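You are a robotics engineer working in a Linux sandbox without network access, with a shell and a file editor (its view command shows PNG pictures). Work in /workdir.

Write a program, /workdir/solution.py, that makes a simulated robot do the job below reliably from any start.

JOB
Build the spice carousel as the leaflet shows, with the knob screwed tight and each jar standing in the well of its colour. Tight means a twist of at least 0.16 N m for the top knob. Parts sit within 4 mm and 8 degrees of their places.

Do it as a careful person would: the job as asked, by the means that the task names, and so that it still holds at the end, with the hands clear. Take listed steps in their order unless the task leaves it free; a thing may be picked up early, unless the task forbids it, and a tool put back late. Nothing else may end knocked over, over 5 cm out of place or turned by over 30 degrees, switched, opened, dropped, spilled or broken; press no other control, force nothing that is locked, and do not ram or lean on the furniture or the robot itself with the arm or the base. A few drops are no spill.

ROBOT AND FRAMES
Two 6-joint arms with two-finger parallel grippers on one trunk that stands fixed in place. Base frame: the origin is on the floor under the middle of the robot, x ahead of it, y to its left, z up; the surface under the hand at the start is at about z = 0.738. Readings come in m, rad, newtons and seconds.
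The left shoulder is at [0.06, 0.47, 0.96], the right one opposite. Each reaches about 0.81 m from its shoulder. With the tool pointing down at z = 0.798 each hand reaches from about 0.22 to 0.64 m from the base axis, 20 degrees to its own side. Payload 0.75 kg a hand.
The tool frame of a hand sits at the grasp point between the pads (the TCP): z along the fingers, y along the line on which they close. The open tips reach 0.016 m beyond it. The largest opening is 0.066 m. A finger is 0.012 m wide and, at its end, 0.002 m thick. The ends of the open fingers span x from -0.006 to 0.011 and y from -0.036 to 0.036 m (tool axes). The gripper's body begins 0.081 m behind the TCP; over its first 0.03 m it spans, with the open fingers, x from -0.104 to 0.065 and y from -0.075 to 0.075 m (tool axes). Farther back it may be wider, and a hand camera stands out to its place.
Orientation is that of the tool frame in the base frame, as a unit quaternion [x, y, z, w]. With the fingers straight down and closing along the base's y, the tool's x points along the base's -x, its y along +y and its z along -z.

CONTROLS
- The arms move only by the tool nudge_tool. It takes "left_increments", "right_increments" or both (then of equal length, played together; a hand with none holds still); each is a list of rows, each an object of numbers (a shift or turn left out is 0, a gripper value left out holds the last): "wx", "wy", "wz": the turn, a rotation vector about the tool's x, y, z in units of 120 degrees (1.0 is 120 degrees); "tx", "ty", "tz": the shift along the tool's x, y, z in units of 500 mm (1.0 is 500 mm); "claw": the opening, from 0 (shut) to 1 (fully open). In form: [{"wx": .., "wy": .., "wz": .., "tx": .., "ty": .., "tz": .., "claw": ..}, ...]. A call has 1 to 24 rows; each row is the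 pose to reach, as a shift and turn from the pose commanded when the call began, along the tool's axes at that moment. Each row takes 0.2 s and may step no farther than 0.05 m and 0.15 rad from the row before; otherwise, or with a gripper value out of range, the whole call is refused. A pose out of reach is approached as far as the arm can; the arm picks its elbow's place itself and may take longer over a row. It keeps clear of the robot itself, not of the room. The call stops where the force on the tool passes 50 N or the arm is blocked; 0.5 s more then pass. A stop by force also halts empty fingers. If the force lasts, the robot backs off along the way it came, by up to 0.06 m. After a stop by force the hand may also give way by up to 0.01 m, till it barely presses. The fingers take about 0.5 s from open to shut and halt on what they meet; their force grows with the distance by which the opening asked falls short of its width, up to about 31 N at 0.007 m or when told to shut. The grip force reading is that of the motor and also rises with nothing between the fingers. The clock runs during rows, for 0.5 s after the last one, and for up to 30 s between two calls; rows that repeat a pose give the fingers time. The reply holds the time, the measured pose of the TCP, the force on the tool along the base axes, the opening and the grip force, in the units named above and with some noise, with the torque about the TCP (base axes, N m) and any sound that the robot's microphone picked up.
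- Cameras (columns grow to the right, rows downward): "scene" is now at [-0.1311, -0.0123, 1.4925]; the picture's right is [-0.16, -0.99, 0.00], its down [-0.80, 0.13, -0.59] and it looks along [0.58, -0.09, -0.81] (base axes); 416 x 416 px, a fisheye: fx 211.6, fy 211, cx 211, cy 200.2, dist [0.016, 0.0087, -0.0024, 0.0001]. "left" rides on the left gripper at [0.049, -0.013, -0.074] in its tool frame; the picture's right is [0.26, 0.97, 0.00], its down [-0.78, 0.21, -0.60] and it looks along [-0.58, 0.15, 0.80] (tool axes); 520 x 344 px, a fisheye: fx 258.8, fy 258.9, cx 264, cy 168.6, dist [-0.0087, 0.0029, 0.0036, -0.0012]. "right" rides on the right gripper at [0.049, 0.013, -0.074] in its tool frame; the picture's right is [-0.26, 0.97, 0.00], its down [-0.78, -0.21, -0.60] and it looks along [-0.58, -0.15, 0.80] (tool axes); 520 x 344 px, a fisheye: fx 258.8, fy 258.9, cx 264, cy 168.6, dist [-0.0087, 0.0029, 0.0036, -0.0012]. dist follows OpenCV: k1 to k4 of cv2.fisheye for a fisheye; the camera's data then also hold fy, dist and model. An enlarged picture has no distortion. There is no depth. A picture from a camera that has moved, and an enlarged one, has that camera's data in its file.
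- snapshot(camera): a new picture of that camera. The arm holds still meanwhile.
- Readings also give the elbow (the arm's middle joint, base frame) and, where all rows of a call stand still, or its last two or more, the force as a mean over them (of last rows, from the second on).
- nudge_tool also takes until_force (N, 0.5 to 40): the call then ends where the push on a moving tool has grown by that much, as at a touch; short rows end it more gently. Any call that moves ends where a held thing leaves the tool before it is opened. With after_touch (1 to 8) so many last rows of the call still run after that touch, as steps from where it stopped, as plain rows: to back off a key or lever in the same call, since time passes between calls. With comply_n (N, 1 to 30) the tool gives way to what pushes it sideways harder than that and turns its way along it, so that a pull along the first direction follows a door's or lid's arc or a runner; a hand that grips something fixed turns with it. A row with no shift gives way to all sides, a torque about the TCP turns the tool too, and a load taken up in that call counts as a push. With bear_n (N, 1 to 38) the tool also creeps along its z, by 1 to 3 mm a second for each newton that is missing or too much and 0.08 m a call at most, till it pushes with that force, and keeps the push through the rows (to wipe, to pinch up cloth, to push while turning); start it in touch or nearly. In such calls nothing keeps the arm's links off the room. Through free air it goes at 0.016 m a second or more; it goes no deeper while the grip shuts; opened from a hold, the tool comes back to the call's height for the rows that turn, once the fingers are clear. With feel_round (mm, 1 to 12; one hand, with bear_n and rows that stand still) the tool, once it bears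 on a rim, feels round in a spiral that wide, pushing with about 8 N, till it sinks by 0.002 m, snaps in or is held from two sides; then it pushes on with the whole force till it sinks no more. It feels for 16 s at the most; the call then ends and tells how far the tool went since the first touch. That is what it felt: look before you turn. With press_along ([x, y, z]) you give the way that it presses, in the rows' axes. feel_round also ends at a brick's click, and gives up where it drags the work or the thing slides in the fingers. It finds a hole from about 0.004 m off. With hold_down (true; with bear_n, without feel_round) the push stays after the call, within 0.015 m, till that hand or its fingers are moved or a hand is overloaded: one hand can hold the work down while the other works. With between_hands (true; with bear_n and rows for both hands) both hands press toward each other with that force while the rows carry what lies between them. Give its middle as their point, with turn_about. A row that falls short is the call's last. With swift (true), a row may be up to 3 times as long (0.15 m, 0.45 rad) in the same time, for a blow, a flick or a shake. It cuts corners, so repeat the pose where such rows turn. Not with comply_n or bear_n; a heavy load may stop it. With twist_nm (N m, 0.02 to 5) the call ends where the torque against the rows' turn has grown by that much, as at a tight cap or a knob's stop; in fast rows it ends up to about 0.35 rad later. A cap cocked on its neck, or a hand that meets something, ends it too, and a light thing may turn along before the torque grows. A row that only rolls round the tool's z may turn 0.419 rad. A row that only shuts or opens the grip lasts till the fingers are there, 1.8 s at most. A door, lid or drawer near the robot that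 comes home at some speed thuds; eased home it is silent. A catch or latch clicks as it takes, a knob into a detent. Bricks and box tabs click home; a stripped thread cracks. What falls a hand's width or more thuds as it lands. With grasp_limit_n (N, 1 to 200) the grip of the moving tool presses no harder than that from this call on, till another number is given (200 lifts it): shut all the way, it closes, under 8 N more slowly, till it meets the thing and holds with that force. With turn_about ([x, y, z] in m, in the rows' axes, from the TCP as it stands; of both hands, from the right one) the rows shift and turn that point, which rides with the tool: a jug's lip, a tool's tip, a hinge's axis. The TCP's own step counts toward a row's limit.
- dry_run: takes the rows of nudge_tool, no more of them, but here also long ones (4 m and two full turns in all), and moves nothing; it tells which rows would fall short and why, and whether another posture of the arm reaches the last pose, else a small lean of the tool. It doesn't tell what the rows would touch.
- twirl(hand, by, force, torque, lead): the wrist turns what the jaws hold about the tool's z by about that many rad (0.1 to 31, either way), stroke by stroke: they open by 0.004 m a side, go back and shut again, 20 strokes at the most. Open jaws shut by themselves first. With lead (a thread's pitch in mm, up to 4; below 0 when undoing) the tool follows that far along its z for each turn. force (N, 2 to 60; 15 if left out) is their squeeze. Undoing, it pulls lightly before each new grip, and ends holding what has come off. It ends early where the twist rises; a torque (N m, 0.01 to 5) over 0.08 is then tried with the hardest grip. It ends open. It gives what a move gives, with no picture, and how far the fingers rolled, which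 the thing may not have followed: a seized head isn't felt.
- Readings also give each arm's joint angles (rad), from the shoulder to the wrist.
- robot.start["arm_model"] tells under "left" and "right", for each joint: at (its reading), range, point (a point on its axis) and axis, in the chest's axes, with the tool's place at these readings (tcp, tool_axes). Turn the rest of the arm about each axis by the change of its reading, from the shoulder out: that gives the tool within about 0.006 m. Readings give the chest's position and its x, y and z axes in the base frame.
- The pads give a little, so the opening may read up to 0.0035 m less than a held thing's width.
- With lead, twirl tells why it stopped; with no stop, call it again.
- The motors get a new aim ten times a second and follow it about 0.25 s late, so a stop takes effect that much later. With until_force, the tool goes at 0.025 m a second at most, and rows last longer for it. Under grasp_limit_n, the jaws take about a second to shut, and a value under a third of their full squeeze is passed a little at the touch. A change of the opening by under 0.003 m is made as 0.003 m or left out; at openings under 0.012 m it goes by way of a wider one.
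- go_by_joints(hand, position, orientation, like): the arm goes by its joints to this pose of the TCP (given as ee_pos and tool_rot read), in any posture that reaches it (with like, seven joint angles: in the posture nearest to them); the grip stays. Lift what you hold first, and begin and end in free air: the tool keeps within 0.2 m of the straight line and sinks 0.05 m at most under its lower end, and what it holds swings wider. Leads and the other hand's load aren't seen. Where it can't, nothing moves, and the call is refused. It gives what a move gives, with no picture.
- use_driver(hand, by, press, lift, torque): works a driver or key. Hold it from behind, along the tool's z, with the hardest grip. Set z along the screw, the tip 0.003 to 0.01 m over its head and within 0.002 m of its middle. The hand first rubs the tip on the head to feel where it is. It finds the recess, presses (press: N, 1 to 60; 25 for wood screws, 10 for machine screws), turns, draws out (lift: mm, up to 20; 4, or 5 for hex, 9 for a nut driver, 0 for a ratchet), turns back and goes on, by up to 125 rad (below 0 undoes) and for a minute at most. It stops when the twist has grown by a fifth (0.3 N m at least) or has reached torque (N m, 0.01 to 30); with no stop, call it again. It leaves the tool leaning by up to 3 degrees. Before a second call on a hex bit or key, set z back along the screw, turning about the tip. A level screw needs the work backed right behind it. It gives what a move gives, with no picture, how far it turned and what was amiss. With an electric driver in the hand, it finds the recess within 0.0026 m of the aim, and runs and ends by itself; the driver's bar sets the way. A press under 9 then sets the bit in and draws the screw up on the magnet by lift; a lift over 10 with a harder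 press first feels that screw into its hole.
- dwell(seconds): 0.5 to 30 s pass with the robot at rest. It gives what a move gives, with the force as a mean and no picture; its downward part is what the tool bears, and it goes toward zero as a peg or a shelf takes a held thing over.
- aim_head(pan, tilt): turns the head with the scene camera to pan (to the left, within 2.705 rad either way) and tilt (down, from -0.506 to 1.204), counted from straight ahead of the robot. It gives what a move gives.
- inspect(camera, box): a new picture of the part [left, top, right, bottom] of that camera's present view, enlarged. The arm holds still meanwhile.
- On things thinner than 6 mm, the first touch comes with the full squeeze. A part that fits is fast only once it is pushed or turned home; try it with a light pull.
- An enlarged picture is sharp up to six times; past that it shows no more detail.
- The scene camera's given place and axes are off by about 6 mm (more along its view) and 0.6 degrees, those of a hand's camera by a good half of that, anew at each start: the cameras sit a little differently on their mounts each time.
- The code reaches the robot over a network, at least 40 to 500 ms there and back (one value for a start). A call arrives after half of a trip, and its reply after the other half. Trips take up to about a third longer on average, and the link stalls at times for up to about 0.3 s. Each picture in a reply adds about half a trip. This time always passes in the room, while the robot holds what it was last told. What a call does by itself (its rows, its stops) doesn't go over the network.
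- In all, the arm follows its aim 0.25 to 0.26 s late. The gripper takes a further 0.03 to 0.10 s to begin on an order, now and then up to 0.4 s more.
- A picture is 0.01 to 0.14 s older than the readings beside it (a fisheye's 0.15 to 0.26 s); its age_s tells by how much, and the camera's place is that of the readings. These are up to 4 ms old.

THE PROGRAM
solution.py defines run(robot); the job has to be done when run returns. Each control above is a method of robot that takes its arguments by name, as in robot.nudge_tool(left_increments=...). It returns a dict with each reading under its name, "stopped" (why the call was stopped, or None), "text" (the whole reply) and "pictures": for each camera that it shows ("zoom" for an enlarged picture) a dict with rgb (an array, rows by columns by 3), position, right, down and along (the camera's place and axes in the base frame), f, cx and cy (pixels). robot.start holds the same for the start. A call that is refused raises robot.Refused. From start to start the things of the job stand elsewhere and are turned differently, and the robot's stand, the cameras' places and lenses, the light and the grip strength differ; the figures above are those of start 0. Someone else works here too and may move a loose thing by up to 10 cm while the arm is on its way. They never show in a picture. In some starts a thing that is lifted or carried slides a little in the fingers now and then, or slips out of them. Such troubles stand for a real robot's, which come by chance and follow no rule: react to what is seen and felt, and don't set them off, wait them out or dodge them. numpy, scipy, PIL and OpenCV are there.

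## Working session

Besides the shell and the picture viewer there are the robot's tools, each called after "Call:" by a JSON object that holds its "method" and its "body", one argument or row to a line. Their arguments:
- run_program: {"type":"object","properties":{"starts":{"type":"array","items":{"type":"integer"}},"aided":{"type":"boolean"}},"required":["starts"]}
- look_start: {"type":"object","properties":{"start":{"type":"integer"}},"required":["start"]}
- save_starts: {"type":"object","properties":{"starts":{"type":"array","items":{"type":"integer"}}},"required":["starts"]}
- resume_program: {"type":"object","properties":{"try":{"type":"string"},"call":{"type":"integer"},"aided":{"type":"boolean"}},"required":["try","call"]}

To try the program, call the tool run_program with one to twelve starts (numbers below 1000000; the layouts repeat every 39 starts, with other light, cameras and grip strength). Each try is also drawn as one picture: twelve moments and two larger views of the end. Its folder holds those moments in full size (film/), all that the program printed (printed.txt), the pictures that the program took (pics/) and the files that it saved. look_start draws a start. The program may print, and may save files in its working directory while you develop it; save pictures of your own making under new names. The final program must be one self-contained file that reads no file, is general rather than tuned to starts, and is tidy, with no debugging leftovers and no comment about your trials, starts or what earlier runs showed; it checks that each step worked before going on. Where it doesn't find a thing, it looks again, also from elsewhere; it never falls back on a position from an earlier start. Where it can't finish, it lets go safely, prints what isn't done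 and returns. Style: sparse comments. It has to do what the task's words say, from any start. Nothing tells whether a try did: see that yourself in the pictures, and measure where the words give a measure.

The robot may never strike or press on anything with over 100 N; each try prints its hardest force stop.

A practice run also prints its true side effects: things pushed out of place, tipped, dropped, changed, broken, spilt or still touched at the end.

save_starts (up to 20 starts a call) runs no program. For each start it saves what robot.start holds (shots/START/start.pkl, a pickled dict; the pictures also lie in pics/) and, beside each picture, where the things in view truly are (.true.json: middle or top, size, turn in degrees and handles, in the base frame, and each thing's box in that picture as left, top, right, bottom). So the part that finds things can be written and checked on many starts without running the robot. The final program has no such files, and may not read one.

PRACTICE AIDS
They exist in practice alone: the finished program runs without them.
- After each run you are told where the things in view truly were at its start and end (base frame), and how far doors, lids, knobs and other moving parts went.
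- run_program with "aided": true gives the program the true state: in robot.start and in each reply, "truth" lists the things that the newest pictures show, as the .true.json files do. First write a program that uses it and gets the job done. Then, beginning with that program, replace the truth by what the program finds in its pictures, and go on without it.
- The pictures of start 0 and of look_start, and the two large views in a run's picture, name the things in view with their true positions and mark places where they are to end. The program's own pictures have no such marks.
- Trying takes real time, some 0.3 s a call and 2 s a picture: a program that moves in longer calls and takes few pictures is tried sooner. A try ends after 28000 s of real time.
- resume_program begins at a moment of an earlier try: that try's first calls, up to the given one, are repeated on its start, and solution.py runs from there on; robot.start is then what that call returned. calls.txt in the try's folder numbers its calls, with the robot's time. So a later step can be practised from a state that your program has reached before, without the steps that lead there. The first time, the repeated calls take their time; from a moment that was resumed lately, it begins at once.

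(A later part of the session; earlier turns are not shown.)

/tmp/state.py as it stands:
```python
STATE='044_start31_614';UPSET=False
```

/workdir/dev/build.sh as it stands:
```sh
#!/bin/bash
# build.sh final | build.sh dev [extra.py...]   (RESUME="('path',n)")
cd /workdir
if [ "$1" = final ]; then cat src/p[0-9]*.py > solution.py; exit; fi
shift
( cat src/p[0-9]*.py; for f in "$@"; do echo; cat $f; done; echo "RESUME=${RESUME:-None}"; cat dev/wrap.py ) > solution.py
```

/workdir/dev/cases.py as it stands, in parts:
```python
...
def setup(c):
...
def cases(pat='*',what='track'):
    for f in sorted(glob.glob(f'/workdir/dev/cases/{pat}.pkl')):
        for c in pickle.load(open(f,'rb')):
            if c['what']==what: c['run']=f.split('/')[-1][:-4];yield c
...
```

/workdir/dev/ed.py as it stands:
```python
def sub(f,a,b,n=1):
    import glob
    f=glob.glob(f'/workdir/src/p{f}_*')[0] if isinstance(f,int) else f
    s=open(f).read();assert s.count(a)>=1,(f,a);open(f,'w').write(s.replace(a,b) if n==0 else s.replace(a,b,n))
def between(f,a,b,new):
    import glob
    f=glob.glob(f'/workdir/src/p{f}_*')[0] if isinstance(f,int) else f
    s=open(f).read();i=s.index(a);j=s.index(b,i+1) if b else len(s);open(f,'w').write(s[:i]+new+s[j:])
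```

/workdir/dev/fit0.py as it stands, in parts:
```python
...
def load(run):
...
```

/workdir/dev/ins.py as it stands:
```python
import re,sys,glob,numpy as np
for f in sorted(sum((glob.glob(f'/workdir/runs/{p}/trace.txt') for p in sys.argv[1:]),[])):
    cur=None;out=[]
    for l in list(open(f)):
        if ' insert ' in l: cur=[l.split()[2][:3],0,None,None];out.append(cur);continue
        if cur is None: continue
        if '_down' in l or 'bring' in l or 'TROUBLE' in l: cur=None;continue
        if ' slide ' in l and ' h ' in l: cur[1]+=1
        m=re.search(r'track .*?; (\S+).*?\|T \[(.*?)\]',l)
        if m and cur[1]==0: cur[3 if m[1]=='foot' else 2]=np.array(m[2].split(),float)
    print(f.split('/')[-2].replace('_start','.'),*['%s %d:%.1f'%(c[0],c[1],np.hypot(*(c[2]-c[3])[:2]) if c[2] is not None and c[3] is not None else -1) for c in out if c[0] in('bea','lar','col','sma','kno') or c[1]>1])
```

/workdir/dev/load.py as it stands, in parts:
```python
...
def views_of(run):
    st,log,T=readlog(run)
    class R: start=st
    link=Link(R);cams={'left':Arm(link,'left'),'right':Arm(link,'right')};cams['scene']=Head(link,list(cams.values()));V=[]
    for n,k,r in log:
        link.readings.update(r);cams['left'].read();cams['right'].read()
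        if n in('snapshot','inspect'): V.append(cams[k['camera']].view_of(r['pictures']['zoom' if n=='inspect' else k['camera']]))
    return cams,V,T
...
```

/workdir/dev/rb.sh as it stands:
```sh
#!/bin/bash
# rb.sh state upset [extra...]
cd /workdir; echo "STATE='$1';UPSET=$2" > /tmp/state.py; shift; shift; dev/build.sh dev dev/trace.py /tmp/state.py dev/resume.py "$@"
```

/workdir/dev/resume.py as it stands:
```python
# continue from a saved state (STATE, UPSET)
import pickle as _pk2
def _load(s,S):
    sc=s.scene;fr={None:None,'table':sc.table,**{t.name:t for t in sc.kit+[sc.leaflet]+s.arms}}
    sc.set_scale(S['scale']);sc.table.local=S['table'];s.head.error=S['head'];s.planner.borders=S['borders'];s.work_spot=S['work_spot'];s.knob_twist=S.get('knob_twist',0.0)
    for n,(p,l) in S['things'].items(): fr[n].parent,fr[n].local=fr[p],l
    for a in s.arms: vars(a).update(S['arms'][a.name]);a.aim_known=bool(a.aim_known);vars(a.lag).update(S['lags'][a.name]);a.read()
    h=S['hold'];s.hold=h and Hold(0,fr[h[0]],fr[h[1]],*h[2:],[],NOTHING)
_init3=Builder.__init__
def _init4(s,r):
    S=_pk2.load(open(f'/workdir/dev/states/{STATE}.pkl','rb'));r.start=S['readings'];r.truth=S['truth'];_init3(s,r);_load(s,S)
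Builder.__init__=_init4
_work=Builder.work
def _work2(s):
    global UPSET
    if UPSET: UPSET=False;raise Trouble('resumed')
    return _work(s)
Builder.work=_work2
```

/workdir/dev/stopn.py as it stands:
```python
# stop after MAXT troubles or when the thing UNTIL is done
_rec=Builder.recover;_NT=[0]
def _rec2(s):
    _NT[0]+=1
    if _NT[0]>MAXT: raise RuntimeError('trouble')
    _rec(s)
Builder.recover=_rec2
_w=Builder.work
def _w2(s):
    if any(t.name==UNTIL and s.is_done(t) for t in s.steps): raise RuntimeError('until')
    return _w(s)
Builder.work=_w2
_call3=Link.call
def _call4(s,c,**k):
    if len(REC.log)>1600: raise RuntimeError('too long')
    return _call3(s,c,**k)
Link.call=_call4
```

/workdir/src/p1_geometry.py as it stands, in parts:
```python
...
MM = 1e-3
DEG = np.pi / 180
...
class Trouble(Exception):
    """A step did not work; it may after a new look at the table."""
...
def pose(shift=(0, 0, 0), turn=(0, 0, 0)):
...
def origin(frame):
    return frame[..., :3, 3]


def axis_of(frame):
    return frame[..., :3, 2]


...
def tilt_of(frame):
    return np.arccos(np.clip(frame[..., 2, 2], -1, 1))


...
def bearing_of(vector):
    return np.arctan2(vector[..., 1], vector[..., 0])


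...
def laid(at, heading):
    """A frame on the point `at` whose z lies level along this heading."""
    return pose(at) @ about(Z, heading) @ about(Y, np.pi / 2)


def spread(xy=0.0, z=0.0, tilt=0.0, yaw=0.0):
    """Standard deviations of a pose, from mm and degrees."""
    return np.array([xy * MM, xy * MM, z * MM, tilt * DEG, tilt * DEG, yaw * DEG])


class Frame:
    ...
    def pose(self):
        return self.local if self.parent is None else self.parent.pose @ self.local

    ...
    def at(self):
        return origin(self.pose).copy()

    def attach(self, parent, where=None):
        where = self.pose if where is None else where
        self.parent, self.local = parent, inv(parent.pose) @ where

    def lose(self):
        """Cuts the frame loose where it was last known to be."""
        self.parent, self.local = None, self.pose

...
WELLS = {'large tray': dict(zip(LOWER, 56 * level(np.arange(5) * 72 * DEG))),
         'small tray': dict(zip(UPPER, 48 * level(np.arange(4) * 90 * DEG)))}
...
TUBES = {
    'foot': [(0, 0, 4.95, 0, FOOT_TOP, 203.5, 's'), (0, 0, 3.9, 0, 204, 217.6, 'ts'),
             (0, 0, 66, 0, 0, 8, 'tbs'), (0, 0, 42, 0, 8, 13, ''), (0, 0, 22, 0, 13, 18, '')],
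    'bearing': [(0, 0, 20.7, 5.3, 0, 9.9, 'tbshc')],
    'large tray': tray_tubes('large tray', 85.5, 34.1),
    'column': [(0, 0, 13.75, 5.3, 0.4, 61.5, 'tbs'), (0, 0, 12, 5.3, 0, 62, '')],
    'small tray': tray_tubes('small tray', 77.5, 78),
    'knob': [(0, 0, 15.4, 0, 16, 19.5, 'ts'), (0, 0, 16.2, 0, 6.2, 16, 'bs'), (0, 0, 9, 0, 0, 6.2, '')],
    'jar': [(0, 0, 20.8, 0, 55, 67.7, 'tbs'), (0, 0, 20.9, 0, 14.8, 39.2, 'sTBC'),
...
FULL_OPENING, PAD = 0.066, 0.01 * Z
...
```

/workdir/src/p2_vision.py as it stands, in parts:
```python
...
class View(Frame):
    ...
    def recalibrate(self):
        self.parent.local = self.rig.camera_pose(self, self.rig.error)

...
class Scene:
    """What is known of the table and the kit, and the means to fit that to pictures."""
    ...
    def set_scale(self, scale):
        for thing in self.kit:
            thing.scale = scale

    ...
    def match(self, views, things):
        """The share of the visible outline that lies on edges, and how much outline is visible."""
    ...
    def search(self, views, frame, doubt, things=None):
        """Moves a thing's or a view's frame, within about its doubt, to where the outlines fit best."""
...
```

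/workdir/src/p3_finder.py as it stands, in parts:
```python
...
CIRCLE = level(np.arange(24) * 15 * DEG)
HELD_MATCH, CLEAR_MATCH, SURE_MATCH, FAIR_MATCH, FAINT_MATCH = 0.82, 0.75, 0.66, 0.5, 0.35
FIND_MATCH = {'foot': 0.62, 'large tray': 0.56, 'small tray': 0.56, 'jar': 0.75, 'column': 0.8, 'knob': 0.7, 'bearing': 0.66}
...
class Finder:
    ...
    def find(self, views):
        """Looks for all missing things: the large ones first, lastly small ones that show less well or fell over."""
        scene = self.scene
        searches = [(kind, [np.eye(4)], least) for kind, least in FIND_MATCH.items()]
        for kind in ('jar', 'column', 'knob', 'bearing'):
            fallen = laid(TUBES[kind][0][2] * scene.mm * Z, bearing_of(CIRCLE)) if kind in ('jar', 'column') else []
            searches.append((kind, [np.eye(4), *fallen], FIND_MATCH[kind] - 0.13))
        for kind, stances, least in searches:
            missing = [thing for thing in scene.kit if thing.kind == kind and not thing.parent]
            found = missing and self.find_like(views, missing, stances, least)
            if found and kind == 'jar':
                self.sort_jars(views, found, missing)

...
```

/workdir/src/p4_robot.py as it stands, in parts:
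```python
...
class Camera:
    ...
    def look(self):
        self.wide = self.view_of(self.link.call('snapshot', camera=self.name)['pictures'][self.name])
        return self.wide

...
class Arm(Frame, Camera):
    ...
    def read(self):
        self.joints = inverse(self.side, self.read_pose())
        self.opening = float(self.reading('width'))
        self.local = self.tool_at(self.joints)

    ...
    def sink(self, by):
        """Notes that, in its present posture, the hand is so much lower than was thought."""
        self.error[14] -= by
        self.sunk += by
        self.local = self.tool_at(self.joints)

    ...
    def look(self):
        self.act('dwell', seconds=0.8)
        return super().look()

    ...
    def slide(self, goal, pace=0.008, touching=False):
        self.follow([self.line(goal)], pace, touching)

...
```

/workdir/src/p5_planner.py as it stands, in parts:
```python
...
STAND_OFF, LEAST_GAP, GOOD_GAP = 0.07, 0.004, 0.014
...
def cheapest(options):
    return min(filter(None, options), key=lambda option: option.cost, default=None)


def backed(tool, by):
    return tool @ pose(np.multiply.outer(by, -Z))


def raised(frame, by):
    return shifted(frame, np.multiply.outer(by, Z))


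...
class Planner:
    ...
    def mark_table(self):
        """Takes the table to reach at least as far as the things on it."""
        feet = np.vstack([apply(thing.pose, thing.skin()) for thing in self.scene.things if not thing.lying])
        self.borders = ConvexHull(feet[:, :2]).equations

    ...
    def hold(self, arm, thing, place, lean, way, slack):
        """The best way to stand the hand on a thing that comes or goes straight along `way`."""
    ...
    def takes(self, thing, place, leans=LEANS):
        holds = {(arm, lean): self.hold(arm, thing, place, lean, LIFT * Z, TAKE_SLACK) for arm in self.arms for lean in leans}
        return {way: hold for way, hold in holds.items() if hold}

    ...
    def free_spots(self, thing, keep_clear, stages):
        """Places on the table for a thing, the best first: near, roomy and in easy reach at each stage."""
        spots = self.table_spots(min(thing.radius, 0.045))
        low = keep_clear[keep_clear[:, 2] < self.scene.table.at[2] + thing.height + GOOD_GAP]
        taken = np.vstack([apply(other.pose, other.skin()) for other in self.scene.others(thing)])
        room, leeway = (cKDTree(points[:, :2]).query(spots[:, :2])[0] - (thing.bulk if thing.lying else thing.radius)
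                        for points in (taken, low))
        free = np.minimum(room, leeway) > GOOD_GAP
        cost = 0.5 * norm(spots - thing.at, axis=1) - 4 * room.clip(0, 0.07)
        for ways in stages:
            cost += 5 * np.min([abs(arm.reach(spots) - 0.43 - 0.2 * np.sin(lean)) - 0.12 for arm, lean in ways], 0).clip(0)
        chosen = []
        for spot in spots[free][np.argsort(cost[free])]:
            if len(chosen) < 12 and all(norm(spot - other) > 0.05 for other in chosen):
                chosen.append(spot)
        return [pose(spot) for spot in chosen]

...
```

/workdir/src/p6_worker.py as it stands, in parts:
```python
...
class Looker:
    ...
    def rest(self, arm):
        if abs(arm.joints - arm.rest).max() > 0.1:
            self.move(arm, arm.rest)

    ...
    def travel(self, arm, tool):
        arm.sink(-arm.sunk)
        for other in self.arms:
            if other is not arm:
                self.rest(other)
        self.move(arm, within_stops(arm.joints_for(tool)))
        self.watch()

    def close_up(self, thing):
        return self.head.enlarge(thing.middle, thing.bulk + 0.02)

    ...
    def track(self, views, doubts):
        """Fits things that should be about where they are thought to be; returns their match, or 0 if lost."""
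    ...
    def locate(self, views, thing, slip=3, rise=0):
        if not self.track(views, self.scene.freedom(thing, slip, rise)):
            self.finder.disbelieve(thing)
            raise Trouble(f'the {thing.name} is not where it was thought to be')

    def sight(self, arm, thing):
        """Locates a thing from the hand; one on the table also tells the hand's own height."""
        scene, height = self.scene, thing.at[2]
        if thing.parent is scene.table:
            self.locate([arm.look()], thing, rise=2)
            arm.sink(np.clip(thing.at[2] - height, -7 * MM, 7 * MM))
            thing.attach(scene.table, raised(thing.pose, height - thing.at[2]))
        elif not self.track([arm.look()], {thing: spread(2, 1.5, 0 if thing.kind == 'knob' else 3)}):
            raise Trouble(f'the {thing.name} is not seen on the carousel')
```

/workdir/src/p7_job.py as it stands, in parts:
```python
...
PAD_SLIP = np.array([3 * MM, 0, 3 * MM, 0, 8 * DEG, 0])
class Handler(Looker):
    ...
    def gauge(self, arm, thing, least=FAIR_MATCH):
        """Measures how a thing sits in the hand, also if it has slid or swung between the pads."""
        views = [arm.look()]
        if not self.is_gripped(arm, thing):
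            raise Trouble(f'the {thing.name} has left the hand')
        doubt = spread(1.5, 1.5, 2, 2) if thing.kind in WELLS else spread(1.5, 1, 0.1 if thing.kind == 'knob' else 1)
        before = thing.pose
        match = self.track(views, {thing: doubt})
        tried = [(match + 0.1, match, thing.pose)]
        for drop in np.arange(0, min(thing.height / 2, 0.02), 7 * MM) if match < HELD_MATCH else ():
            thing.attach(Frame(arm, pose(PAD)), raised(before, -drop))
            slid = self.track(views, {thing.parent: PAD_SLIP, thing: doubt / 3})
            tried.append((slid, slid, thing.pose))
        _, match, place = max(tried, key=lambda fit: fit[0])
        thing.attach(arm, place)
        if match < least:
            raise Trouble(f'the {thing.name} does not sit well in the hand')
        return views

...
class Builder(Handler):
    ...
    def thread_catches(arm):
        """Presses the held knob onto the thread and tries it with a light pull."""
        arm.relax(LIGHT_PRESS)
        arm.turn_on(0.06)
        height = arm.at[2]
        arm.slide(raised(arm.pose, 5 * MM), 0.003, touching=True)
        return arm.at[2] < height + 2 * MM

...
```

```bash
cd /workdir; cat > /tmp/k.py <<'EOF'
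exec(open('/workdir/dev/cases.py').read())
for c in pickle.load(open('/workdir/dev/knobcases.pkl','rb')):
    if 'take' not in c['by']: continue
    out=[]
    for up in (0,2,4,6):
        L,F,V,D=setup(c);t=F['knob'];arm=t.parent;t.attach(arm,raised(t.pose,up*MM));p=t.pose;L.track(V,{t:spread(1.5,0.05,0.1)});m=L.scene.match(V,[t])[0];d=(t.at-origin(p))*1e3
        t.attach(Frame(arm,pose(PAD)),p);m2=L.track(V,{t.parent:PAD_SLIP,t:spread(1.5,0.05,0.1)/3})
        out.append('%.2f %.1f > %.2f t%.0f z%.1f'%(m,norm(d[:2]),m2,tilt_of(t.pose)/DEG,(t.at-origin(p))[2]*1e3))
    print(c['run'],*out,sep=' | ')
EOF
python3 /tmp/k.py; python3 dev/ins.py '04[034]*' | awk '{print $1,$2,$3}' | tr '\n' ';'
```

```text
036_start4 | 0.86 1.4 > 0.96 t0 z-1.9 | 0.75 2.8 > 0.94 t1 z-3.8 | 0.65 4.5 > 0.94 t1 z-5.8 | 0.70 6.2 > 0.94 t1 z-7.8
036_start4 | 0.77 0.2 > 0.82 t0 z-0.6 | 0.72 2.0 > 0.83 t0 z-2.6 | 0.66 4.0 > 0.84 t1 z-4.6 | 0.66 5.9 > 0.85 t1 z-6.5
036_start4 | 0.58 2.2 > 0.68 t1 z-2.1 | 0.38 0.0 > 0.70 t0 z-4.1 | 0.28 0.0 > 0.70 t0 z-6.0 | 0.25 0.0 > 0.69 t0 z-8.2
036_start4 | 0.85 1.8 > 0.96 t0 z-1.9 | 0.78 3.3 > 0.96 t1 z-3.9 | 0.78 7.0 > 0.96 t1 z-5.8 | 0.72 9.2 > 0.96 t1 z-7.8
036_start4 | 0.73 0.5 > 0.81 t0 z-0.8 | 0.66 3.9 > 0.81 t0 z-2.8 | 0.66 6.5 > 0.81 t1 z-4.7 | 0.55 8.8 > 0.81 t1 z-6.8
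036_start4 | 0.47 0.0 > 0.75 t1 z-1.9 | 0.19 0.0 > 0.75 t1 z-3.8 | 0.09 0.0 > 0.74 t1 z-5.7 | 0.04 0.0 > 0.75 t1 z-7.9
036_start4 | 0.94 3.2 > 0.95 t0 z0.0 | 0.86 4.5 > 0.95 t0 z-1.9 | 0.70 5.5 > 0.96 t1 z-3.8 | 0.61 9.7 > 0.95 t1 z-5.6
036_start4 | 0.77 0.1 > 0.79 t0 z-0.3 | 0.68 2.5 > 0.77 t0 z-2.2 | 0.18 0.0 > 0.77 t1 z-4.1 | 0.14 0.0 > 0.75 t1 z-5.8
036_start4 | 0.59 0.5 > 0.72 t4 z-2.9 | 0.19 0.0 > 0.72 t4 z-5.0 | 0.08 0.0 > 0.72 t4 z-7.0 | 0.07 0.0 > 0.00 t0 z0.0
036_start4 | 0.84 1.4 > 0.77 t0 z2.4 | 0.76 1.1 > 0.76 t0 z0.4 | 0.75 1.5 > 0.74 t0 z-1.6 | 0.71 2.3 > 0.76 t0 z-3.7
036_start4 | 0.75 0.3 > 0.80 t0 z1.4 | 0.76 1.4 > 0.81 t0 z-0.6 | 0.68 2.7 > 0.81 t0 z-2.5 | 0.65 4.1 > 0.80 t1 z-4.5
036_start4 | 0.63 0.3 > 0.75 t4 z-3.2 | 0.31 0.0 > 0.73 t3 z-5.3 | 0.21 0.0 > 0.73 t4 z-7.3 | 0.13 0.0 > 0.73 t4 z-9.3
036_start5 | 0.83 1.1 > 0.90 t0 z-1.1 | 0.83 1.7 > 0.89 t1 z-3.2 | 0.71 2.7 > 0.88 t1 z-5.3 | 0.71 3.6 > 0.88 t1 z-7.4
036_start5 | 0.79 0.4 > 0.79 t0 z0.1 | 0.74 1.2 > 0.79 t0 z-2.0 | 0.71 2.7 > 0.78 t1 z-4.1 | 0.68 3.7 > 0.79 t1 z-6.1
036_start5 | 0.72 0.0 > 0.74 t2 z-0.3 | 0.28 0.0 > 0.74 t1 z-2.3 | 0.26 0.0 > 0.75 t2 z-4.3 | 0.19 0.0 > 0.73 t2 z-6.3
036_start5 | 0.77 0.9 > 0.84 t0 z-1.3 | 0.72 1.7 > 0.86 t0 z-3.3 | 0.63 2.7 > 0.83 t1 z-5.2 | 0.70 3.7 > 0.83 t1 z-7.2
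036_start5 | 0.77 0.3 > 0.76 t0 z0.2 | 0.70 0.9 > 0.77 t0 z-1.8 | 0.69 2.4 > 0.77 t1 z-3.9 | 0.63 3.5 > 0.77 t1 z-5.9
036_start5 | 0.70 0.7 > 0.73 t1 z-0.5 | 0.29 0.0 > 0.75 t1 z-2.5 | 0.15 0.0 > 0.73 t1 z-4.5 | 0.17 0.0 > 0.70 t3 z-7.4
036_start7 | 0.84 0.7 > 0.84 t0 z0.6 | 0.84 1.3 > 0.84 t0 z-1.5 | 0.81 2.2 > 0.84 t1 z-3.5 | 0.69 3.1 > 0.83 t1 z-5.7
036_start7 | 0.82 0.2 > 0.80 t0 z0.6 | 0.79 1.2 > 0.82 t0 z-1.5 | 0.71 2.6 > 0.83 t1 z-3.5 | 0.63 3.8 > 0.83 t1 z-5.4
036_start7 | 0.69 1.8 > 0.77 t3 z0.9 | 0.64 0.2 > 0.76 t3 z-0.9 | 0.51 1.7 > 0.74 t3 z-2.9 | 0.27 0.0 > 0.73 t3 z-4.9
036_start7 | 0.90 0.3 > 0.90 t0 z1.6 | 0.90 0.6 > 0.90 t0 z-0.5 | 0.82 1.4 > 0.90 t0 z-2.6 | 0.75 2.4 > 0.90 t1 z-4.7
036_start7 | 0.85 0.5 > 0.85 t0 z0.3 | 0.81 1.0 > 0.86 t0 z-1.9 | 0.69 2.4 > 0.84 t0 z-3.7 | 0.64 3.6 > 0.85 t1 z-5.7
036_start7 | 0.70 0.6 > 0.78 t5 z-1.1 | 0.59 1.8 > 0.80 t5 z-3.1 | 0.30 0.0 > 0.80 t5 z-5.0 | 0.18 0.0 > 0.79 t5 z-7.0
037_start3 | 0.97 0.4 > 0.99 t0 z-1.6 | 0.96 1.7 > 0.99 t1 z-3.5 | 0.58 2.8 > 0.99 t1 z-5.4 | 0.76 8.2 > 0.99 t1 z-7.3
037_start3 | 0.87 0.3 > 0.90 t0 z-0.6 | 0.74 2.3 > 0.90 t0 z-2.5 | 0.54 6.0 > 0.89 t1 z-4.4 | 0.63 9.0 > 0.89 t1 z-6.3
037_start3 | 0.79 0.7 > 0.86 t1 z-1.2 | 0.51 2.7 > 0.86 t1 z-3.1 | 0.09 0.0 > 0.85 t1 z-5.1 | 0.09 0.0 > 0.83 t1 z-6.8
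037_start3 | 0.93 0.8 > 0.91 t0 z-0.4 | 0.75 3.8 > 0.93 t0 z-2.4 | 0.61 7.1 > 0.95 t0 z-4.4 | 0.64 11.8 > 0.91 t1 z-6.3
037_start3 | 0.86 0.5 > 0.83 t0 z0.0 | 0.64 4.3 > 0.82 t0 z-2.0 | 0.17 0.0 > 0.82 t0 z-4.0 | 0.14 0.0 > 0.80 t1 z-5.9
037_start3 | 0.78 1.7 > 0.80 t6 z-1.1 | 0.57 4.7 > 0.77 t2 z-2.5 | 0.11 0.0 > 0.77 t6 z-5.2 | 0.06 0.0 > 0.77 t6 z-7.2
037_start3 | 0.89 1.2 > 0.87 t0 z0.9 | 0.84 1.5 > 0.87 t0 z-1.1 | 0.77 2.1 > 0.89 t0 z-3.1 | 0.64 2.9 > 0.89 t1 z-5.1
037_start3 | 0.86 0.2 > 0.86 t0 z0.2 | 0.76 1.4 > 0.86 t0 z-1.8 | 0.61 2.7 > 0.84 t0 z-3.8 | 0.66 4.1 > 0.84 t1 z-5.8
037_start3 | 0.67 0.4 > 0.75 t1 z-1.3 | 0.52 1.4 > 0.75 t1 z-3.3 | 0.28 0.0 > 0.75 t1 z-5.2 | 0.20 0.0 > 0.74 t1 z-7.2
037_start9 | 0.92 0.9 > 0.92 t0 z1.4 | 0.89 1.0 > 0.92 t0 z-0.6 | 0.77 1.7 > 0.92 t0 z-2.6 | 0.70 2.7 > 0.92 t1 z-4.7
037_start9 | 0.85 0.4 > 0.85 t0 z0.4 | 0.76 1.6 > 0.85 t0 z-1.6 | 0.68 3.3 > 0.85 t1 z-3.6 | 0.58 4.3 > 0.85 t1 z-5.5
037_start9 | 0.69 0.3 > 0.74 t1 z-2.2 | 0.26 0.0 > 0.73 t1 z-4.2 | 0.23 0.0 > 0.76 t1 z-6.3 | 0.16 0.0 > 0.73 t2 z-8.2
038_start13 | 0.67 0.3 > 0.81 t2 z-2.2 | 0.51 1.6 > 0.81 t2 z-4.1 | 0.26 0.0 > 0.82 t2 z-6.1 | 0.24 0.0 > 0.84 t2 z-8.0
043_start22 | 0.37 0.0 > 0.72 t0 z-4.8 | 0.32 0.0 > 0.74 t2 z-6.9 | 0.26 0.0 > 0.74 t2 z-8.9 | 0.16 0.0 > 0.72 t2 z-10.8
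043_start24 | 0.76 1.2 > 0.77 t3 z0.4 | 0.65 0.6 > 0.77 t3 z-1.6 | 0.24 0.0 > 0.77 t3 z-3.6 | 0.25 0.0 > 0.76 t3 z-5.6
043_start25 | 0.66 0.1 > 0.70 t1 z-0.6 | 0.51 1.9 > 0.69 t1 z-2.6 | 0.35 0.0 > 0.70 t1 z-4.6 | 0.10 0.0 > 0.69 t1 z-6.6
043_start26 | 0.74 0.1 > 0.74 t1 z-0.3 | 0.59 1.8 > 0.74 t1 z-2.2 | 0.26 0.0 > 0.74 t1 z-4.2 | 0.15 0.0 > 0.74 t1 z-6.2
040.13 bea 3:0.9;040.16 bea 1:2.3;040.17 bea 1:2.3;040.18 bea 1:0.4;040.19 bea 1:1.2;040.20 bea 1:0.6;040.6 bea 1:0.8;040.8 bea 2:3.8;043.21 bea 1:1.6;043.22 bea 1:0.7;043.23 bea 1:1.0;043.24 bea 7:3.8;043.25 bea 1:2.2;043.26 bea 1:0.7;043.27 bea 1:1.9;043.28 bea 1:2.4;044.0 bea 1:1.3;044.1 bea 1:0.4;044.29 bea 1:1.4;044.30 bea 1:0.9;044.31 bea 1:0.6;044.32 bea 1:2.8;044.33 bea 1:2.8;044.34 bea 1:3.0;044.35 bea 1:1.9;044.36 bea 1:1.0;044.37 bea 1:0.4;044.38 bea 1:2.1;
```

```bash
cd /workdir; python3 - <<'EOF'
exec(open('/workdir/dev/ed.py').read())
sub(7,'''        doubt = spread(1.5, 1.5, 2, 2) if thing.kind in WELLS else spread(1.5, 1, 0.1 if thing.kind == 'knob' else 1)
''','''        doubt, good = spread(1.5, 1.5, 2, 2) if thing.kind in WELLS else spread(1.5, 1, 1), HELD_MATCH
        if thing.kind == 'knob':  # its lobes tell little of its range and tilt
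            doubt, good = spread(1.5), FAIR_MATCH
''')
sub(7,"if match < HELD_MATCH else","if match < good else")
sub(7,"return arm.at[2] < height + 2 * MM","return arm.at[2] < height + 1.4 * MM")
import glob,re
S={}
for f in sorted(glob.glob('runs/03[6-9]*/trace.txt')+glob.glob('runs/04[0-4]*/trace.txt')):
    top=None;pend=None
    for l in open(f):
        m=re.search(r'(work|slide|screw)_down \S+ (\S\S\S)',l)
        if m: top=m[2]
        if ' review ' in l and top:
            m=re.search(top+r' (\S+)/(\S+)',l)
            if m: S.setdefault(top,[]).append((float(m[1]),m[2],f.split('/')[1].replace('_start','.')))
for k,v in S.items(): print(k,len(v),sorted(set(v))[:9])
EOF
cat > /tmp/x.py <<'EOF'
def _exp(s):
    knob=s.scene.parts['knob']
    for lean in (0,27,56):
        h=s.planner.takes(knob,knob.pose,[lean*DEG]);h=cheapest(h.values())
        if h:
            s.travel(h.arm,backed(h.tool,STAND_OFF));h.arm.look();h.arm.slide(backed(h.tool,.027));h.arm.look();print(len(REC.log))
            h.arm.slide(backed(h.tool,STAND_OFF))
    s.rest(h.arm);s.head.look();s.close_up(knob)
    print([i+1 for i,e in enumerate(REC.log) if e[0]=='inspect' or e[1].get('camera')=='left'])
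    raise RuntimeError('done')
Builder.build=_exp
EOF
dev/rb.sh 044_start31_719 False /tmp/x.py
```

```text
col 6 [(0.37, '3.1', '040.8'), (0.71, '1.0', '036.3'), (0.72, '1.0', '036.3'), (0.74, '1.0', '036.3'), (0.76, '2.1', '036.7')]
lar 6 [(0.71, '10.9', '040.13'), (0.71, '5.3', '043.26'), (0.72, '7.8', '036.4'), (0.72, '7.8', '043.25'), (0.73, '12.8', '044.0'), (0.73, '4.8', '044.35')]
kno 92 [(0.05, '4.0', '044.31'), (0.21, '4.0', '044.32'), (0.35, '2.0', '043.24'), (0.38, '4.0', '043.26'), (0.42, '3.0', '038.12'), (0.43, '3.1', '036.4'), (0.46, '3.4', '038.13'), (0.49, '2.3', '044.0'), (0.5, '3.6', '044.33')]
sma 8 [(0.73, '2.7', '037.6'), (0.74, '2.6', '036.6'), (0.74, '2.7', '037.6'), (0.74, '2.7', '040.17'), (0.74, '2.8', '044.34')]
bea 10 [(0.28, '2.1', '037.6'), (0.66, '1.8', '037.10'), (0.67, '1.8', '037.10'), (0.7, '2.0', '037.8'), (0.71, '2.0', '037.8'), (0.87, '2.9', '040.19'), (0.88, '2.9', '040.19')]
```

Call:
{"method": "resume_program", "body": {
  "try": "044_start31",
  "call": 719,
  "aided": true
}}

```text
start 31: the program ran to its end; ended at 1262 s after 29 calls; force stops 0; side effects: none; picture: runs/048_start31/film.png
truly, at the start (base frame, m): carousel foot middle [0.434, 0.031, 0.845], turned 128.0 degrees; thrust bearing middle [0.392, 0.162, 0.744], turned -9.0 degrees; wooden column middle [0.589, 0.223, 0.77], turned -107.0 degrees; paprika jar middle [0.53, 0.532, 0.773], turned -160.0 degrees; turmeric jar middle [0.383, -0.139, 0.773], turned -29.0 degrees; oregano jar middle [0.319, 0.417, 0.773], turned 15.0 degrees; cumin jar middle [0.32, -0.338, 0.773], turned -37.0 degrees; ginger jar middle [0.3, 0.077, 0.773], turned -121.0 degrees; large carousel tray middle [0.492, 0.379, 0.756], turned -87.0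 degrees; cayenne jar middle [0.364, -0.22, 0.773], turned -74.0 degrees; sumac jar middle [0.576, -0.043, 0.773], turned -164.0 degrees; cloves jar middle [0.487, 0.232, 0.773], turned -66.0 degrees; nutmeg jar middle [0.299, 0.307, 0.773], turned -103.0 degrees; small carousel tray middle [0.53, -0.226, 0.777], turned -159.0 degrees; top knob middle [0.325, 0.241, 0.749], turned 100.0 degrees
truly, at the end (base frame, m): carousel foot middle [0.337, 0.022, 0.845], turned 131.0 degrees; wooden column middle [0.337, 0.022, 0.832], turned -148.0 degrees; paprika jar middle [0.391, 0.024, 0.806], turned 62.0 degrees; oregano jar middle [0.293, 0.052, 0.806], turned -24.0 degrees; cumin jar middle [0.295, -0.011, 0.806], turned 65.0 degrees; ginger jar middle [0.356, -0.028, 0.806], turned -51.0 degrees; large carousel tray middle [0.337, 0.023, 0.785], turned 92.0 degrees; cayenne jar middle [0.364, -0.22, 0.773], turned -74.0 degrees; sumac jar middle [0.576, -0.043, 0.773], turned -164.0 degrees; cloves jar middle [0.487, 0.232, 0.773], turned -66.0 degrees; nutmeg jar middle [0.299, 0.307, 0.773], turned -103.0 degrees; small carousel tray middle [0.337, 0.022, 0.899], turned -129.0 degrees; top knob middle [0.563, 0.461, 0.749], turned 43.0 degrees
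7
15
24
[4, 7, 12, 15, 19, 21, 24, 29]
[('_exp', 2104)] RuntimeError('done')
calls 29 cpu 1
```

```bash
cd /workdir; python3 - <<'EOF'
import pickle,cv2,numpy as np
log=pickle.load(open('runs/048_start31/log.pkl','rb'))[1];ims=[]
for i in [4,7,12,15,21,24,29]:
    p=log[i-1][2]['pictures'];im=(p.get('left') or p['zoom'])['rgb'][...,::-1]
    if 'left' in p: im=im[20:220,160:360]
    ims.append(cv2.resize(im,(300,300)))
ims.append(ims[0]*0)
cv2.imwrite('/tmp/m.png',np.vstack([np.hstack(ims[:4]),np.hstack(ims[4:])]))
EOF
```

```text
(no output)
```

View /tmp/m.png

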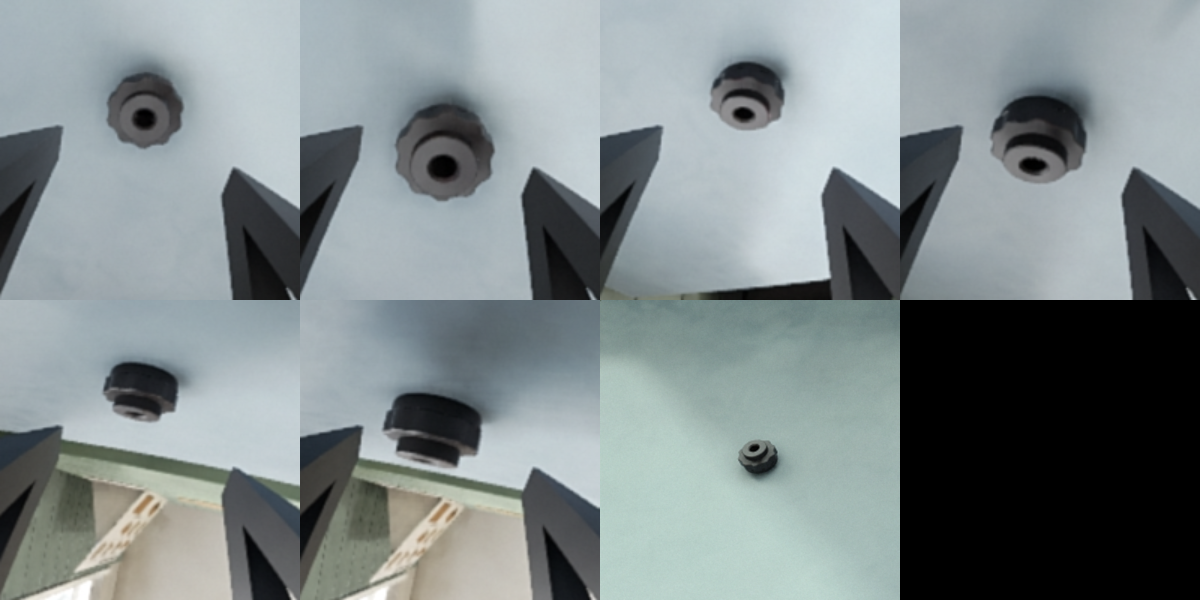

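```bash
cd /workdir; grep -B1 "not seen on the car" runs/03[6-9]*/trace.txt runs/04[0-4]*/trace.txt | grep LOST | cut -c1-170; sed -n 128,143p src/p1_geometry.py; sed -n 170,262p src/p1_geometry.py; grep -n "lying" src/*.py | cut -c1-60
```

```text
runs/044_start31/trace.txt-642   track l LOST m 0.09 sh 1.0 ; knob [0. 0. 0.] yaw -0.0 tilt 0.0 h 206.9 |T [-226.4 -443.3 207.5] 180
runs/044_start31/trace.txt-662   track l LOST m 0.28 sh 1.0 ; knob [0. 0. 0.] yaw -0.0 tilt 0.0 h 206.9 |T [-225.4 -444.4 207.5] 180
STACK = ('bearing', 'large tray', 'column', 'small tray', 'knob')
LOWER = ('red', 'yellow', 'green', 'blue', 'white')
UPPER = ('orange', 'purple', 'black', 'pink')
WELLS = {'large tray': dict(zip(LOWER, 56 * level(np.arange(5) * 72 * DEG))),
         'small tray': dict(zip(UPPER, 48 * level(np.arange(4) * 90 * DEG)))}
WELL_FLOOR, WELL_RIM, FOOT_TOP = 5.0, 16.8, 20.2


def tray_tubes(kind, radius, height):
    wells = [(x, y, 25.3, 22.1, WELL_FLOOR, WELL_RIM, 'tbh') for x, y, _ in WELLS[kind].values()]
    return [(0, 0, 14, 5.2, WELL_FLOOR, height, 'tsh'), (0, 0, radius, 0, 0, WELL_FLOOR, 'tb')] + wells


# Upright tubes: x, y, outer and inner radius, bottom, top (mm, before the kit's scale is
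# measured) and which edges show: top, bottom, sides, hole, creases; in capitals, only when
# the thing lies on its side. The first tube is the one to grip.
    @property
    def lying(self):
        return tilt_of(self.pose) > 1

    @property
    def tubes(self):
        return self.shape * self.scale

    @property
    def height(self):
        return self.tubes[:, 5].max()

    @property
    def radius(self):
        return self.tubes[:, 2].max()

    @property
    def grip_width(self):
        return 2 * self.tubes[0, 2]

    @property
    def middle(self):
        return self.at + axis_of(self.pose) * self.height / 2

    @property
    def top(self):
        return self.at + axis_of(self.pose) * self.height

    @property
    def bulk(self):
        return np.hypot(self.radius, self.height / 2)

    def outline(self, eye, spacing):
        """Edge points and their tangents in the thing's own frame, as seen from `eye` there."""
        points, tangents = [], []
        for (x, y, outer, inner, low, high), edges in zip(self.tubes, self.edges):
            centre, edges = np.array([x, y, 0]), edges.lower() if self.lying else edges
            for edge, radius, z in (('t', outer, high), ('b', outer, low), ('h', inner, high), ('h', inner, low)):
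                if edge not in edges:
                    continue
                count = int(np.clip(2 * np.pi * radius / spacing, 10, 140))
                out = level(np.arange(count) * 2 * np.pi / count)
                rim = centre + radius * out + z * Z
                wall_shows = (((eye - rim) * out).sum(1) > 0) == (edge != 'h')
                face_shows = eye[2] > z if z == high else eye[2] < z
                keep = wall_shows | face_shows if edge == 'b' or 'c' in edges else wall_shows != face_shows
                if edge == 'h' and radius < 0.01:
                    keep[:] = face_shows
                points.append(rim[keep])
                tangents.append(np.cross(Z, out[keep]))
            away = norm((eye - centre)[:2])
            if 's' in edges and away > 1.2 * outer:
                count = int(min((high - low) * away / norm(eye) / spacing, 50))
                heights = low + (high - low) * (np.arange(count) + 0.5) / max(count, 1)
                for side in (1, -1):
                    foot = centre + outer * level(bearing_of(eye - centre) + side * np.arccos(outer / away))
                    points.append(foot + np.outer(heights, Z))
                    tangents.append(np.tile(Z, (count, 1)))
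        return np.vstack(points), np.vstack(tangents)

    def hides(self, points, eye):
        back = inv(self.pose)
        points = apply(back, points)[:, None]
        ray = apply(back, eye[None]) - points + 1e-9
        x, y, outer, inner, low, high = (self.tubes + np.array([0, 0, -1, 1, 1, -1]) * 0.3 * MM).T
        px, py = points[..., 0] - x, points[..., 1] - y
        flat = ray[..., 0] ** 2 + ray[..., 1] ** 2
        nearest = -(px * ray[..., 0] + py * ray[..., 1]) / flat
        wide, narrow = (np.sqrt(np.maximum(nearest ** 2 - (px ** 2 + py ** 2 - r ** 2) / flat, 0))
                        for r in (outer, inner))
        ends = (np.array([low, high])[:, None] - points[..., 2]) / ray[..., 2]
        enter = np.maximum(np.maximum(nearest - wide, ends.min(0)), 0)
        leave = np.minimum(np.minimum(nearest + wide, ends.max(0)), 1)
        return ((enter < leave) & ((enter < nearest - narrow) | (leave > nearest + narrow))).any(1)

    def distance(self, points):
        points = apply(inv(self.pose), points)[..., None, :]
        x, y, outer, _, low, high = self.tubes.T
        across = np.hypot(points[..., 0] - x, points[..., 1] - y) - outer
        along = np.maximum(low - points[..., 2], points[..., 2] - high)
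        outside = np.hypot(np.maximum(across, 0), np.maximum(along, 0))
        return (outside + np.minimum(np.maximum(across, along), 0)).min(-1)

    def pieces(self):
        """Points on each convex piece, in the thing's own frame."""
        for x, y, outer, _, low, high in self.tubes:
            ring = [x, y, 0] + outer * level(np.arange(0, 2 * np.pi, min(0.012 / outer, 0.53)))
            yield np.vstack([ring + z * Z for z in np.linspace(low, high, 2 + int((high - low) / 0.025))])

    def skin(self):
        return np.vstack(list(self.pieces()))


src/p1_geometry.py:171:    def lying(self):
src/p1_geometry.py:206:            centre, edges = np.array(
src/p2_vision.py:158:        doubts = {thing: spread(slip, r
src/p5_planner.py:43:        feet = np.vstack([apply(thing.p
src/p5_planner.py:135:        room, leeway = (cKDTree(points
src/p7_job.py:83:            spot = np.r_[thing.at[:2], grou
src/p7_job.py:89:        thing.attach(ground, laid(spot, bea
src/p7_job.py:99:        tool = hold.tool if thing.lying els
src/p7_job.py:111:            move = move or thing.lying and
```

```bash
cd /workdir; cat > /tmp/k.py <<'EOF'
exec(open('/workdir/dev/cases.py').read())
S=pickle.load(open('dev/states/044_start31_719.pkl','rb'))
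cams,V,T=views_of('048_start31');cams['left'].error=S['arms']['left']['error']
V=[v for v in V if v.rig.name=='left'];[v.recalibrate() for v in V]
FL=lambda t:pose(t.height*Z,np.pi*X)
def mk(neck,bore):
    TUBES['knob'][2]=(0,0,neck,bore,0,6.2,'BHS')
for neck,bore in itertools.product((9,9.5,10),(3.5,4,4.5)):
    mk(neck,bore);ms=[]
    for v in V:
        L=Builder.__new__(Builder);sc=L.scene=Scene();sc.set_scale(S['scale']);sc.table.local=S['table'];t=sc.parts['knob'];t.parent=sc.table;t.local=S['things']['knob'][1]
        m0=L.track([v],{t:spread(3,2)});t.local=t.local@FL(t);L.track([v],{t:spread(3,2)});ms.append((m0,sc.match([v],[t])[0]))
    print(neck,bore,np.array(ms)[:,1],np.mean(ms,0))
print('upright',np.array(ms)[:,0])
mk(9.5,4);ms=[]
for c in pickle.load(open('/workdir/dev/knobcases.pkl','rb')):
    if c['things']['knob'][0]!='table': continue
    L,F,V,D=setup(c);t=F['knob'];m0=L.track(V,D);t.local=t.local@FL(t);L.track(V,{t:spread(3,2)});ms.append((m0,L.scene.match(V,[t])[0]))
print(len(ms),np.sort(np.array(ms)[:,1])[-8:])
EOF
python3 /tmp/k.py
```

```text
9 3.5 [0.66 0.59 0.63 0.61 0.71 0.7 ] [0.79 0.65]
9 4 [0.65 0.59 0.67 0.6  0.7  0.67] [0.79 0.65]
9 4.5 [0.7  0.56 0.72 0.6  0.68 0.7 ] [0.79 0.66]
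9.5 3.5 [0.73 0.62 0.68 0.62 0.73 0.71] [0.79 0.68]
9.5 4 [0.76 0.64 0.7  0.6  0.73 0.7 ] [0.79 0.69]
9.5 4.5 [0.81 0.62 0.75 0.63 0.71 0.7 ] [0.79 0.7 ]
10 3.5 [0.78 0.65 0.71 0.68 0.74 0.75] [0.79 0.72]
10 4 [0.83 0.65 0.76 0.65 0.75 0.74] [0.79 0.73]
10 4.5 [0.84 0.78 0.76 0.74 0.75 0.74] [0.79 0.77]
upright [0.76 0.75 0.9  0.79 0.79 0.74]
41 [0.53 0.54 0.54 0.55 0.55 0.56 0.57 0.58]
```

```bash
cd /workdir; sed -i 's/itertools.product((9,9.5,10),(3.5,4,4.5))/itertools.product((10,10.3,10.6),(4.5,4.8,5.1))/; s/^mk(9.5,4)/mk(10.3,4.7)/' /tmp/k.py; python3 /tmp/k.py
```

```text
10 4.5 [0.84 0.78 0.76 0.74 0.75 0.74] [0.79 0.77]
10 4.8 [0.85 0.69 0.77 0.75 0.75 0.74] [0.79 0.76]
10 5.1 [0.87 0.7  0.75 0.74 0.73 0.74] [0.79 0.76]
10.3 4.5 [0.87 0.71 0.83 0.85 0.78 0.76] [0.79 0.8 ]
10.3 4.8 [0.87 0.77 0.83 0.83 0.77 0.76] [0.79 0.81]
10.3 5.1 [0.87 0.74 0.8  0.83 0.75 0.75] [0.79 0.79]
10.6 4.5 [0.87 0.7  0.88 0.88 0.78 0.79] [0.79 0.82]
10.6 4.8 [0.88 0.77 0.87 0.88 0.78 0.78] [0.79 0.83]
10.6 5.1 [0.88 0.76 0.86 0.87 0.77 0.78] [0.79 0.82]
upright [0.76 0.75 0.9  0.79 0.79 0.74]
41 [0.5  0.51 0.53 0.53 0.54 0.54 0.56 0.58]
```

```bash
cd /workdir; python3 - <<'EOF'
exec(open('/workdir/dev/ed.py').read())
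sub(1,"(0, 0, 9, 0, 0, 6.2, '')]","(0, 0, 10.5, 4.7, 0, 6.2, 'BHS')]")
sub(1,"# the thing lies on its side. The first","# the thing has fallen over. The first")
sub(1,'''    def lying(self):
        return tilt_of(self.pose) > 1
''','''    def fallen(self):
        return tilt_of(self.pose) > 1

    @property
    def lying(self):
        return abs(axis_of(self.pose)[2]) < 0.5

    @property
    def headstand(self):
        return pose(self.height * Z, np.pi * X)
''')
sub(1,"edges.lower() if self.lying","edges.lower() if self.fallen")
sub(5,"if not thing.lying])","if not thing.fallen])")
sub(5,"thing.bulk if thing.lying","thing.bulk if thing.fallen")
sub(7,"tool = hold.tool if thing.lying","tool = hold.tool if thing.fallen")
sub(7,"move = move or thing.lying and","move = move or thing.fallen and")
sub(3,'''        for kind in ('jar', 'column', 'knob', 'bearing'):
            fallen = laid(TUBES[kind][0][2] * scene.mm * Z, bearing_of(CIRCLE)) if kind in ('jar', 'column') else []
            searches.append((kind, [np.eye(4), *fallen], FIND_MATCH[kind] - 0.13))
''','''        for kind in ('jar', 'column', 'knob', 'bearing'):
            lying = laid(TUBES[kind][0][2] * scene.mm * Z, bearing_of(CIRCLE)) if kind != 'bearing' else []
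            headstands = [scene.jars['red'].headstand] if kind == 'jar' else []
            searches.append((kind, [np.eye(4), *lying, *headstands], FIND_MATCH[kind] - 0.13))
''')
between(6,"    def sight(self, arm, thing):",None,'''    def sight(self, arm, thing):
        """Locates a thing from the hand; one on the table also tells the hand's own height."""
        scene, height, views = self.scene, thing.at[2], [arm.look()]
        if thing.parent is not scene.table:
            if not self.track(views, {thing: spread(2, 1.5, 0 if thing.kind == 'knob' else 3)}):
                if scene.match(views, [thing])[0] < FAINT_MATCH:
                    thing.lose()
                raise Trouble(f'the {thing.name} is not seen on the carousel')
            return
        self.locate(views, thing, rise=2)
        arm.sink(np.clip(thing.at[2] - height, -7 * MM, 7 * MM))
        place = raised(thing.pose, height - thing.at[2])
        if thing.kind == 'knob' and not thing.fallen:
            thing.local = thing.local @ thing.headstand
            if self.track(views, {thing: spread(3, 2)}) > SURE_MATCH:
                thing.attach(scene.table, place @ thing.headstand)
                raise Trouble('the knob lies upside down')
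        thing.attach(scene.table, place)


''')
EOF
echo "MAXT=6;UNTIL='knob'" > /tmp/o2.py; dev/rb.sh 044_start31_719 False /tmp/o2.py dev/stopn.py
```

```text
(no output)
```

Call:
{"method": "resume_program", "body": {
  "try": "044_start31",
  "call": 719,
  "aided": true
}}

```text
start 31: the program ran to its end; ended at 1641 s after 267 calls; force stops 0; side effects: none; picture: runs/049_start31/film.png
truly, at the start (base frame, m): carousel foot middle [0.434, 0.031, 0.845], turned 128.0 degrees; thrust bearing middle [0.392, 0.162, 0.744], turned -9.0 degrees; wooden column middle [0.589, 0.223, 0.77], turned -107.0 degrees; paprika jar middle [0.53, 0.532, 0.773], turned -160.0 degrees; turmeric jar middle [0.383, -0.139, 0.773], turned -29.0 degrees; oregano jar middle [0.319, 0.417, 0.773], turned 15.0 degrees; cumin jar middle [0.32, -0.338, 0.773], turned -37.0 degrees; ginger jar middle [0.3, 0.077, 0.773], turned -121.0 degrees; large carousel tray middle [0.492, 0.379, 0.756], turned -87.0 degrees; cayenne jar middle [0.364, -0.22, 0.773], turned -74.0 degrees; sumac jar middle [0.576, -0.043, 0.773], turned -164.0 degrees; cloves jar middle [0.487, 0.232, 0.773], turned -66.0 degrees; nutmeg jar middle [0.299, 0.307, 0.773], turned -103.0 degrees; small carousel tray middle [0.53, -0.226, 0.777], turned -159.0 degrees; top knob middle [0.325, 0.241, 0.749], turned 100.0 degrees
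truly, at the end (base frame, m): carousel foot middle [0.335, 0.023, 0.845], turned 130.0 degrees; wooden column middle [0.335, 0.024, 0.832], turned -149.0 degrees; paprika jar middle [0.389, 0.024, 0.806], turned 61.0 degrees; oregano jar middle [0.291, 0.054, 0.806], turned -25.0 degrees; cumin jar middle [0.292, -0.009, 0.806], turned 64.0 degrees; ginger jar middle [0.353, -0.028, 0.806], turned -52.0 degrees; large carousel tray middle [0.336, 0.023, 0.785], turned 91.0 degrees; cayenne jar middle [0.364, -0.22, 0.773], turned -74.0 degrees; sumac jar middle [0.576, -0.043, 0.773], turned -164.0 degrees; cloves jar middle [0.487, 0.232, 0.773], turned -66.0 degrees; nutmeg jar middle [0.299, 0.307, 0.773], turned -103.0 degrees; small carousel tray middle [0.335, 0.024, 0.899], turned -130.0 degrees; top knob middle [0.335, 0.023, 0.948], turned -66.0 degrees
Looking again, since the knob lies upside down.
[('build', 1993), ('_w2', 2124)] RuntimeError('until')
calls 267 cpu 17
```

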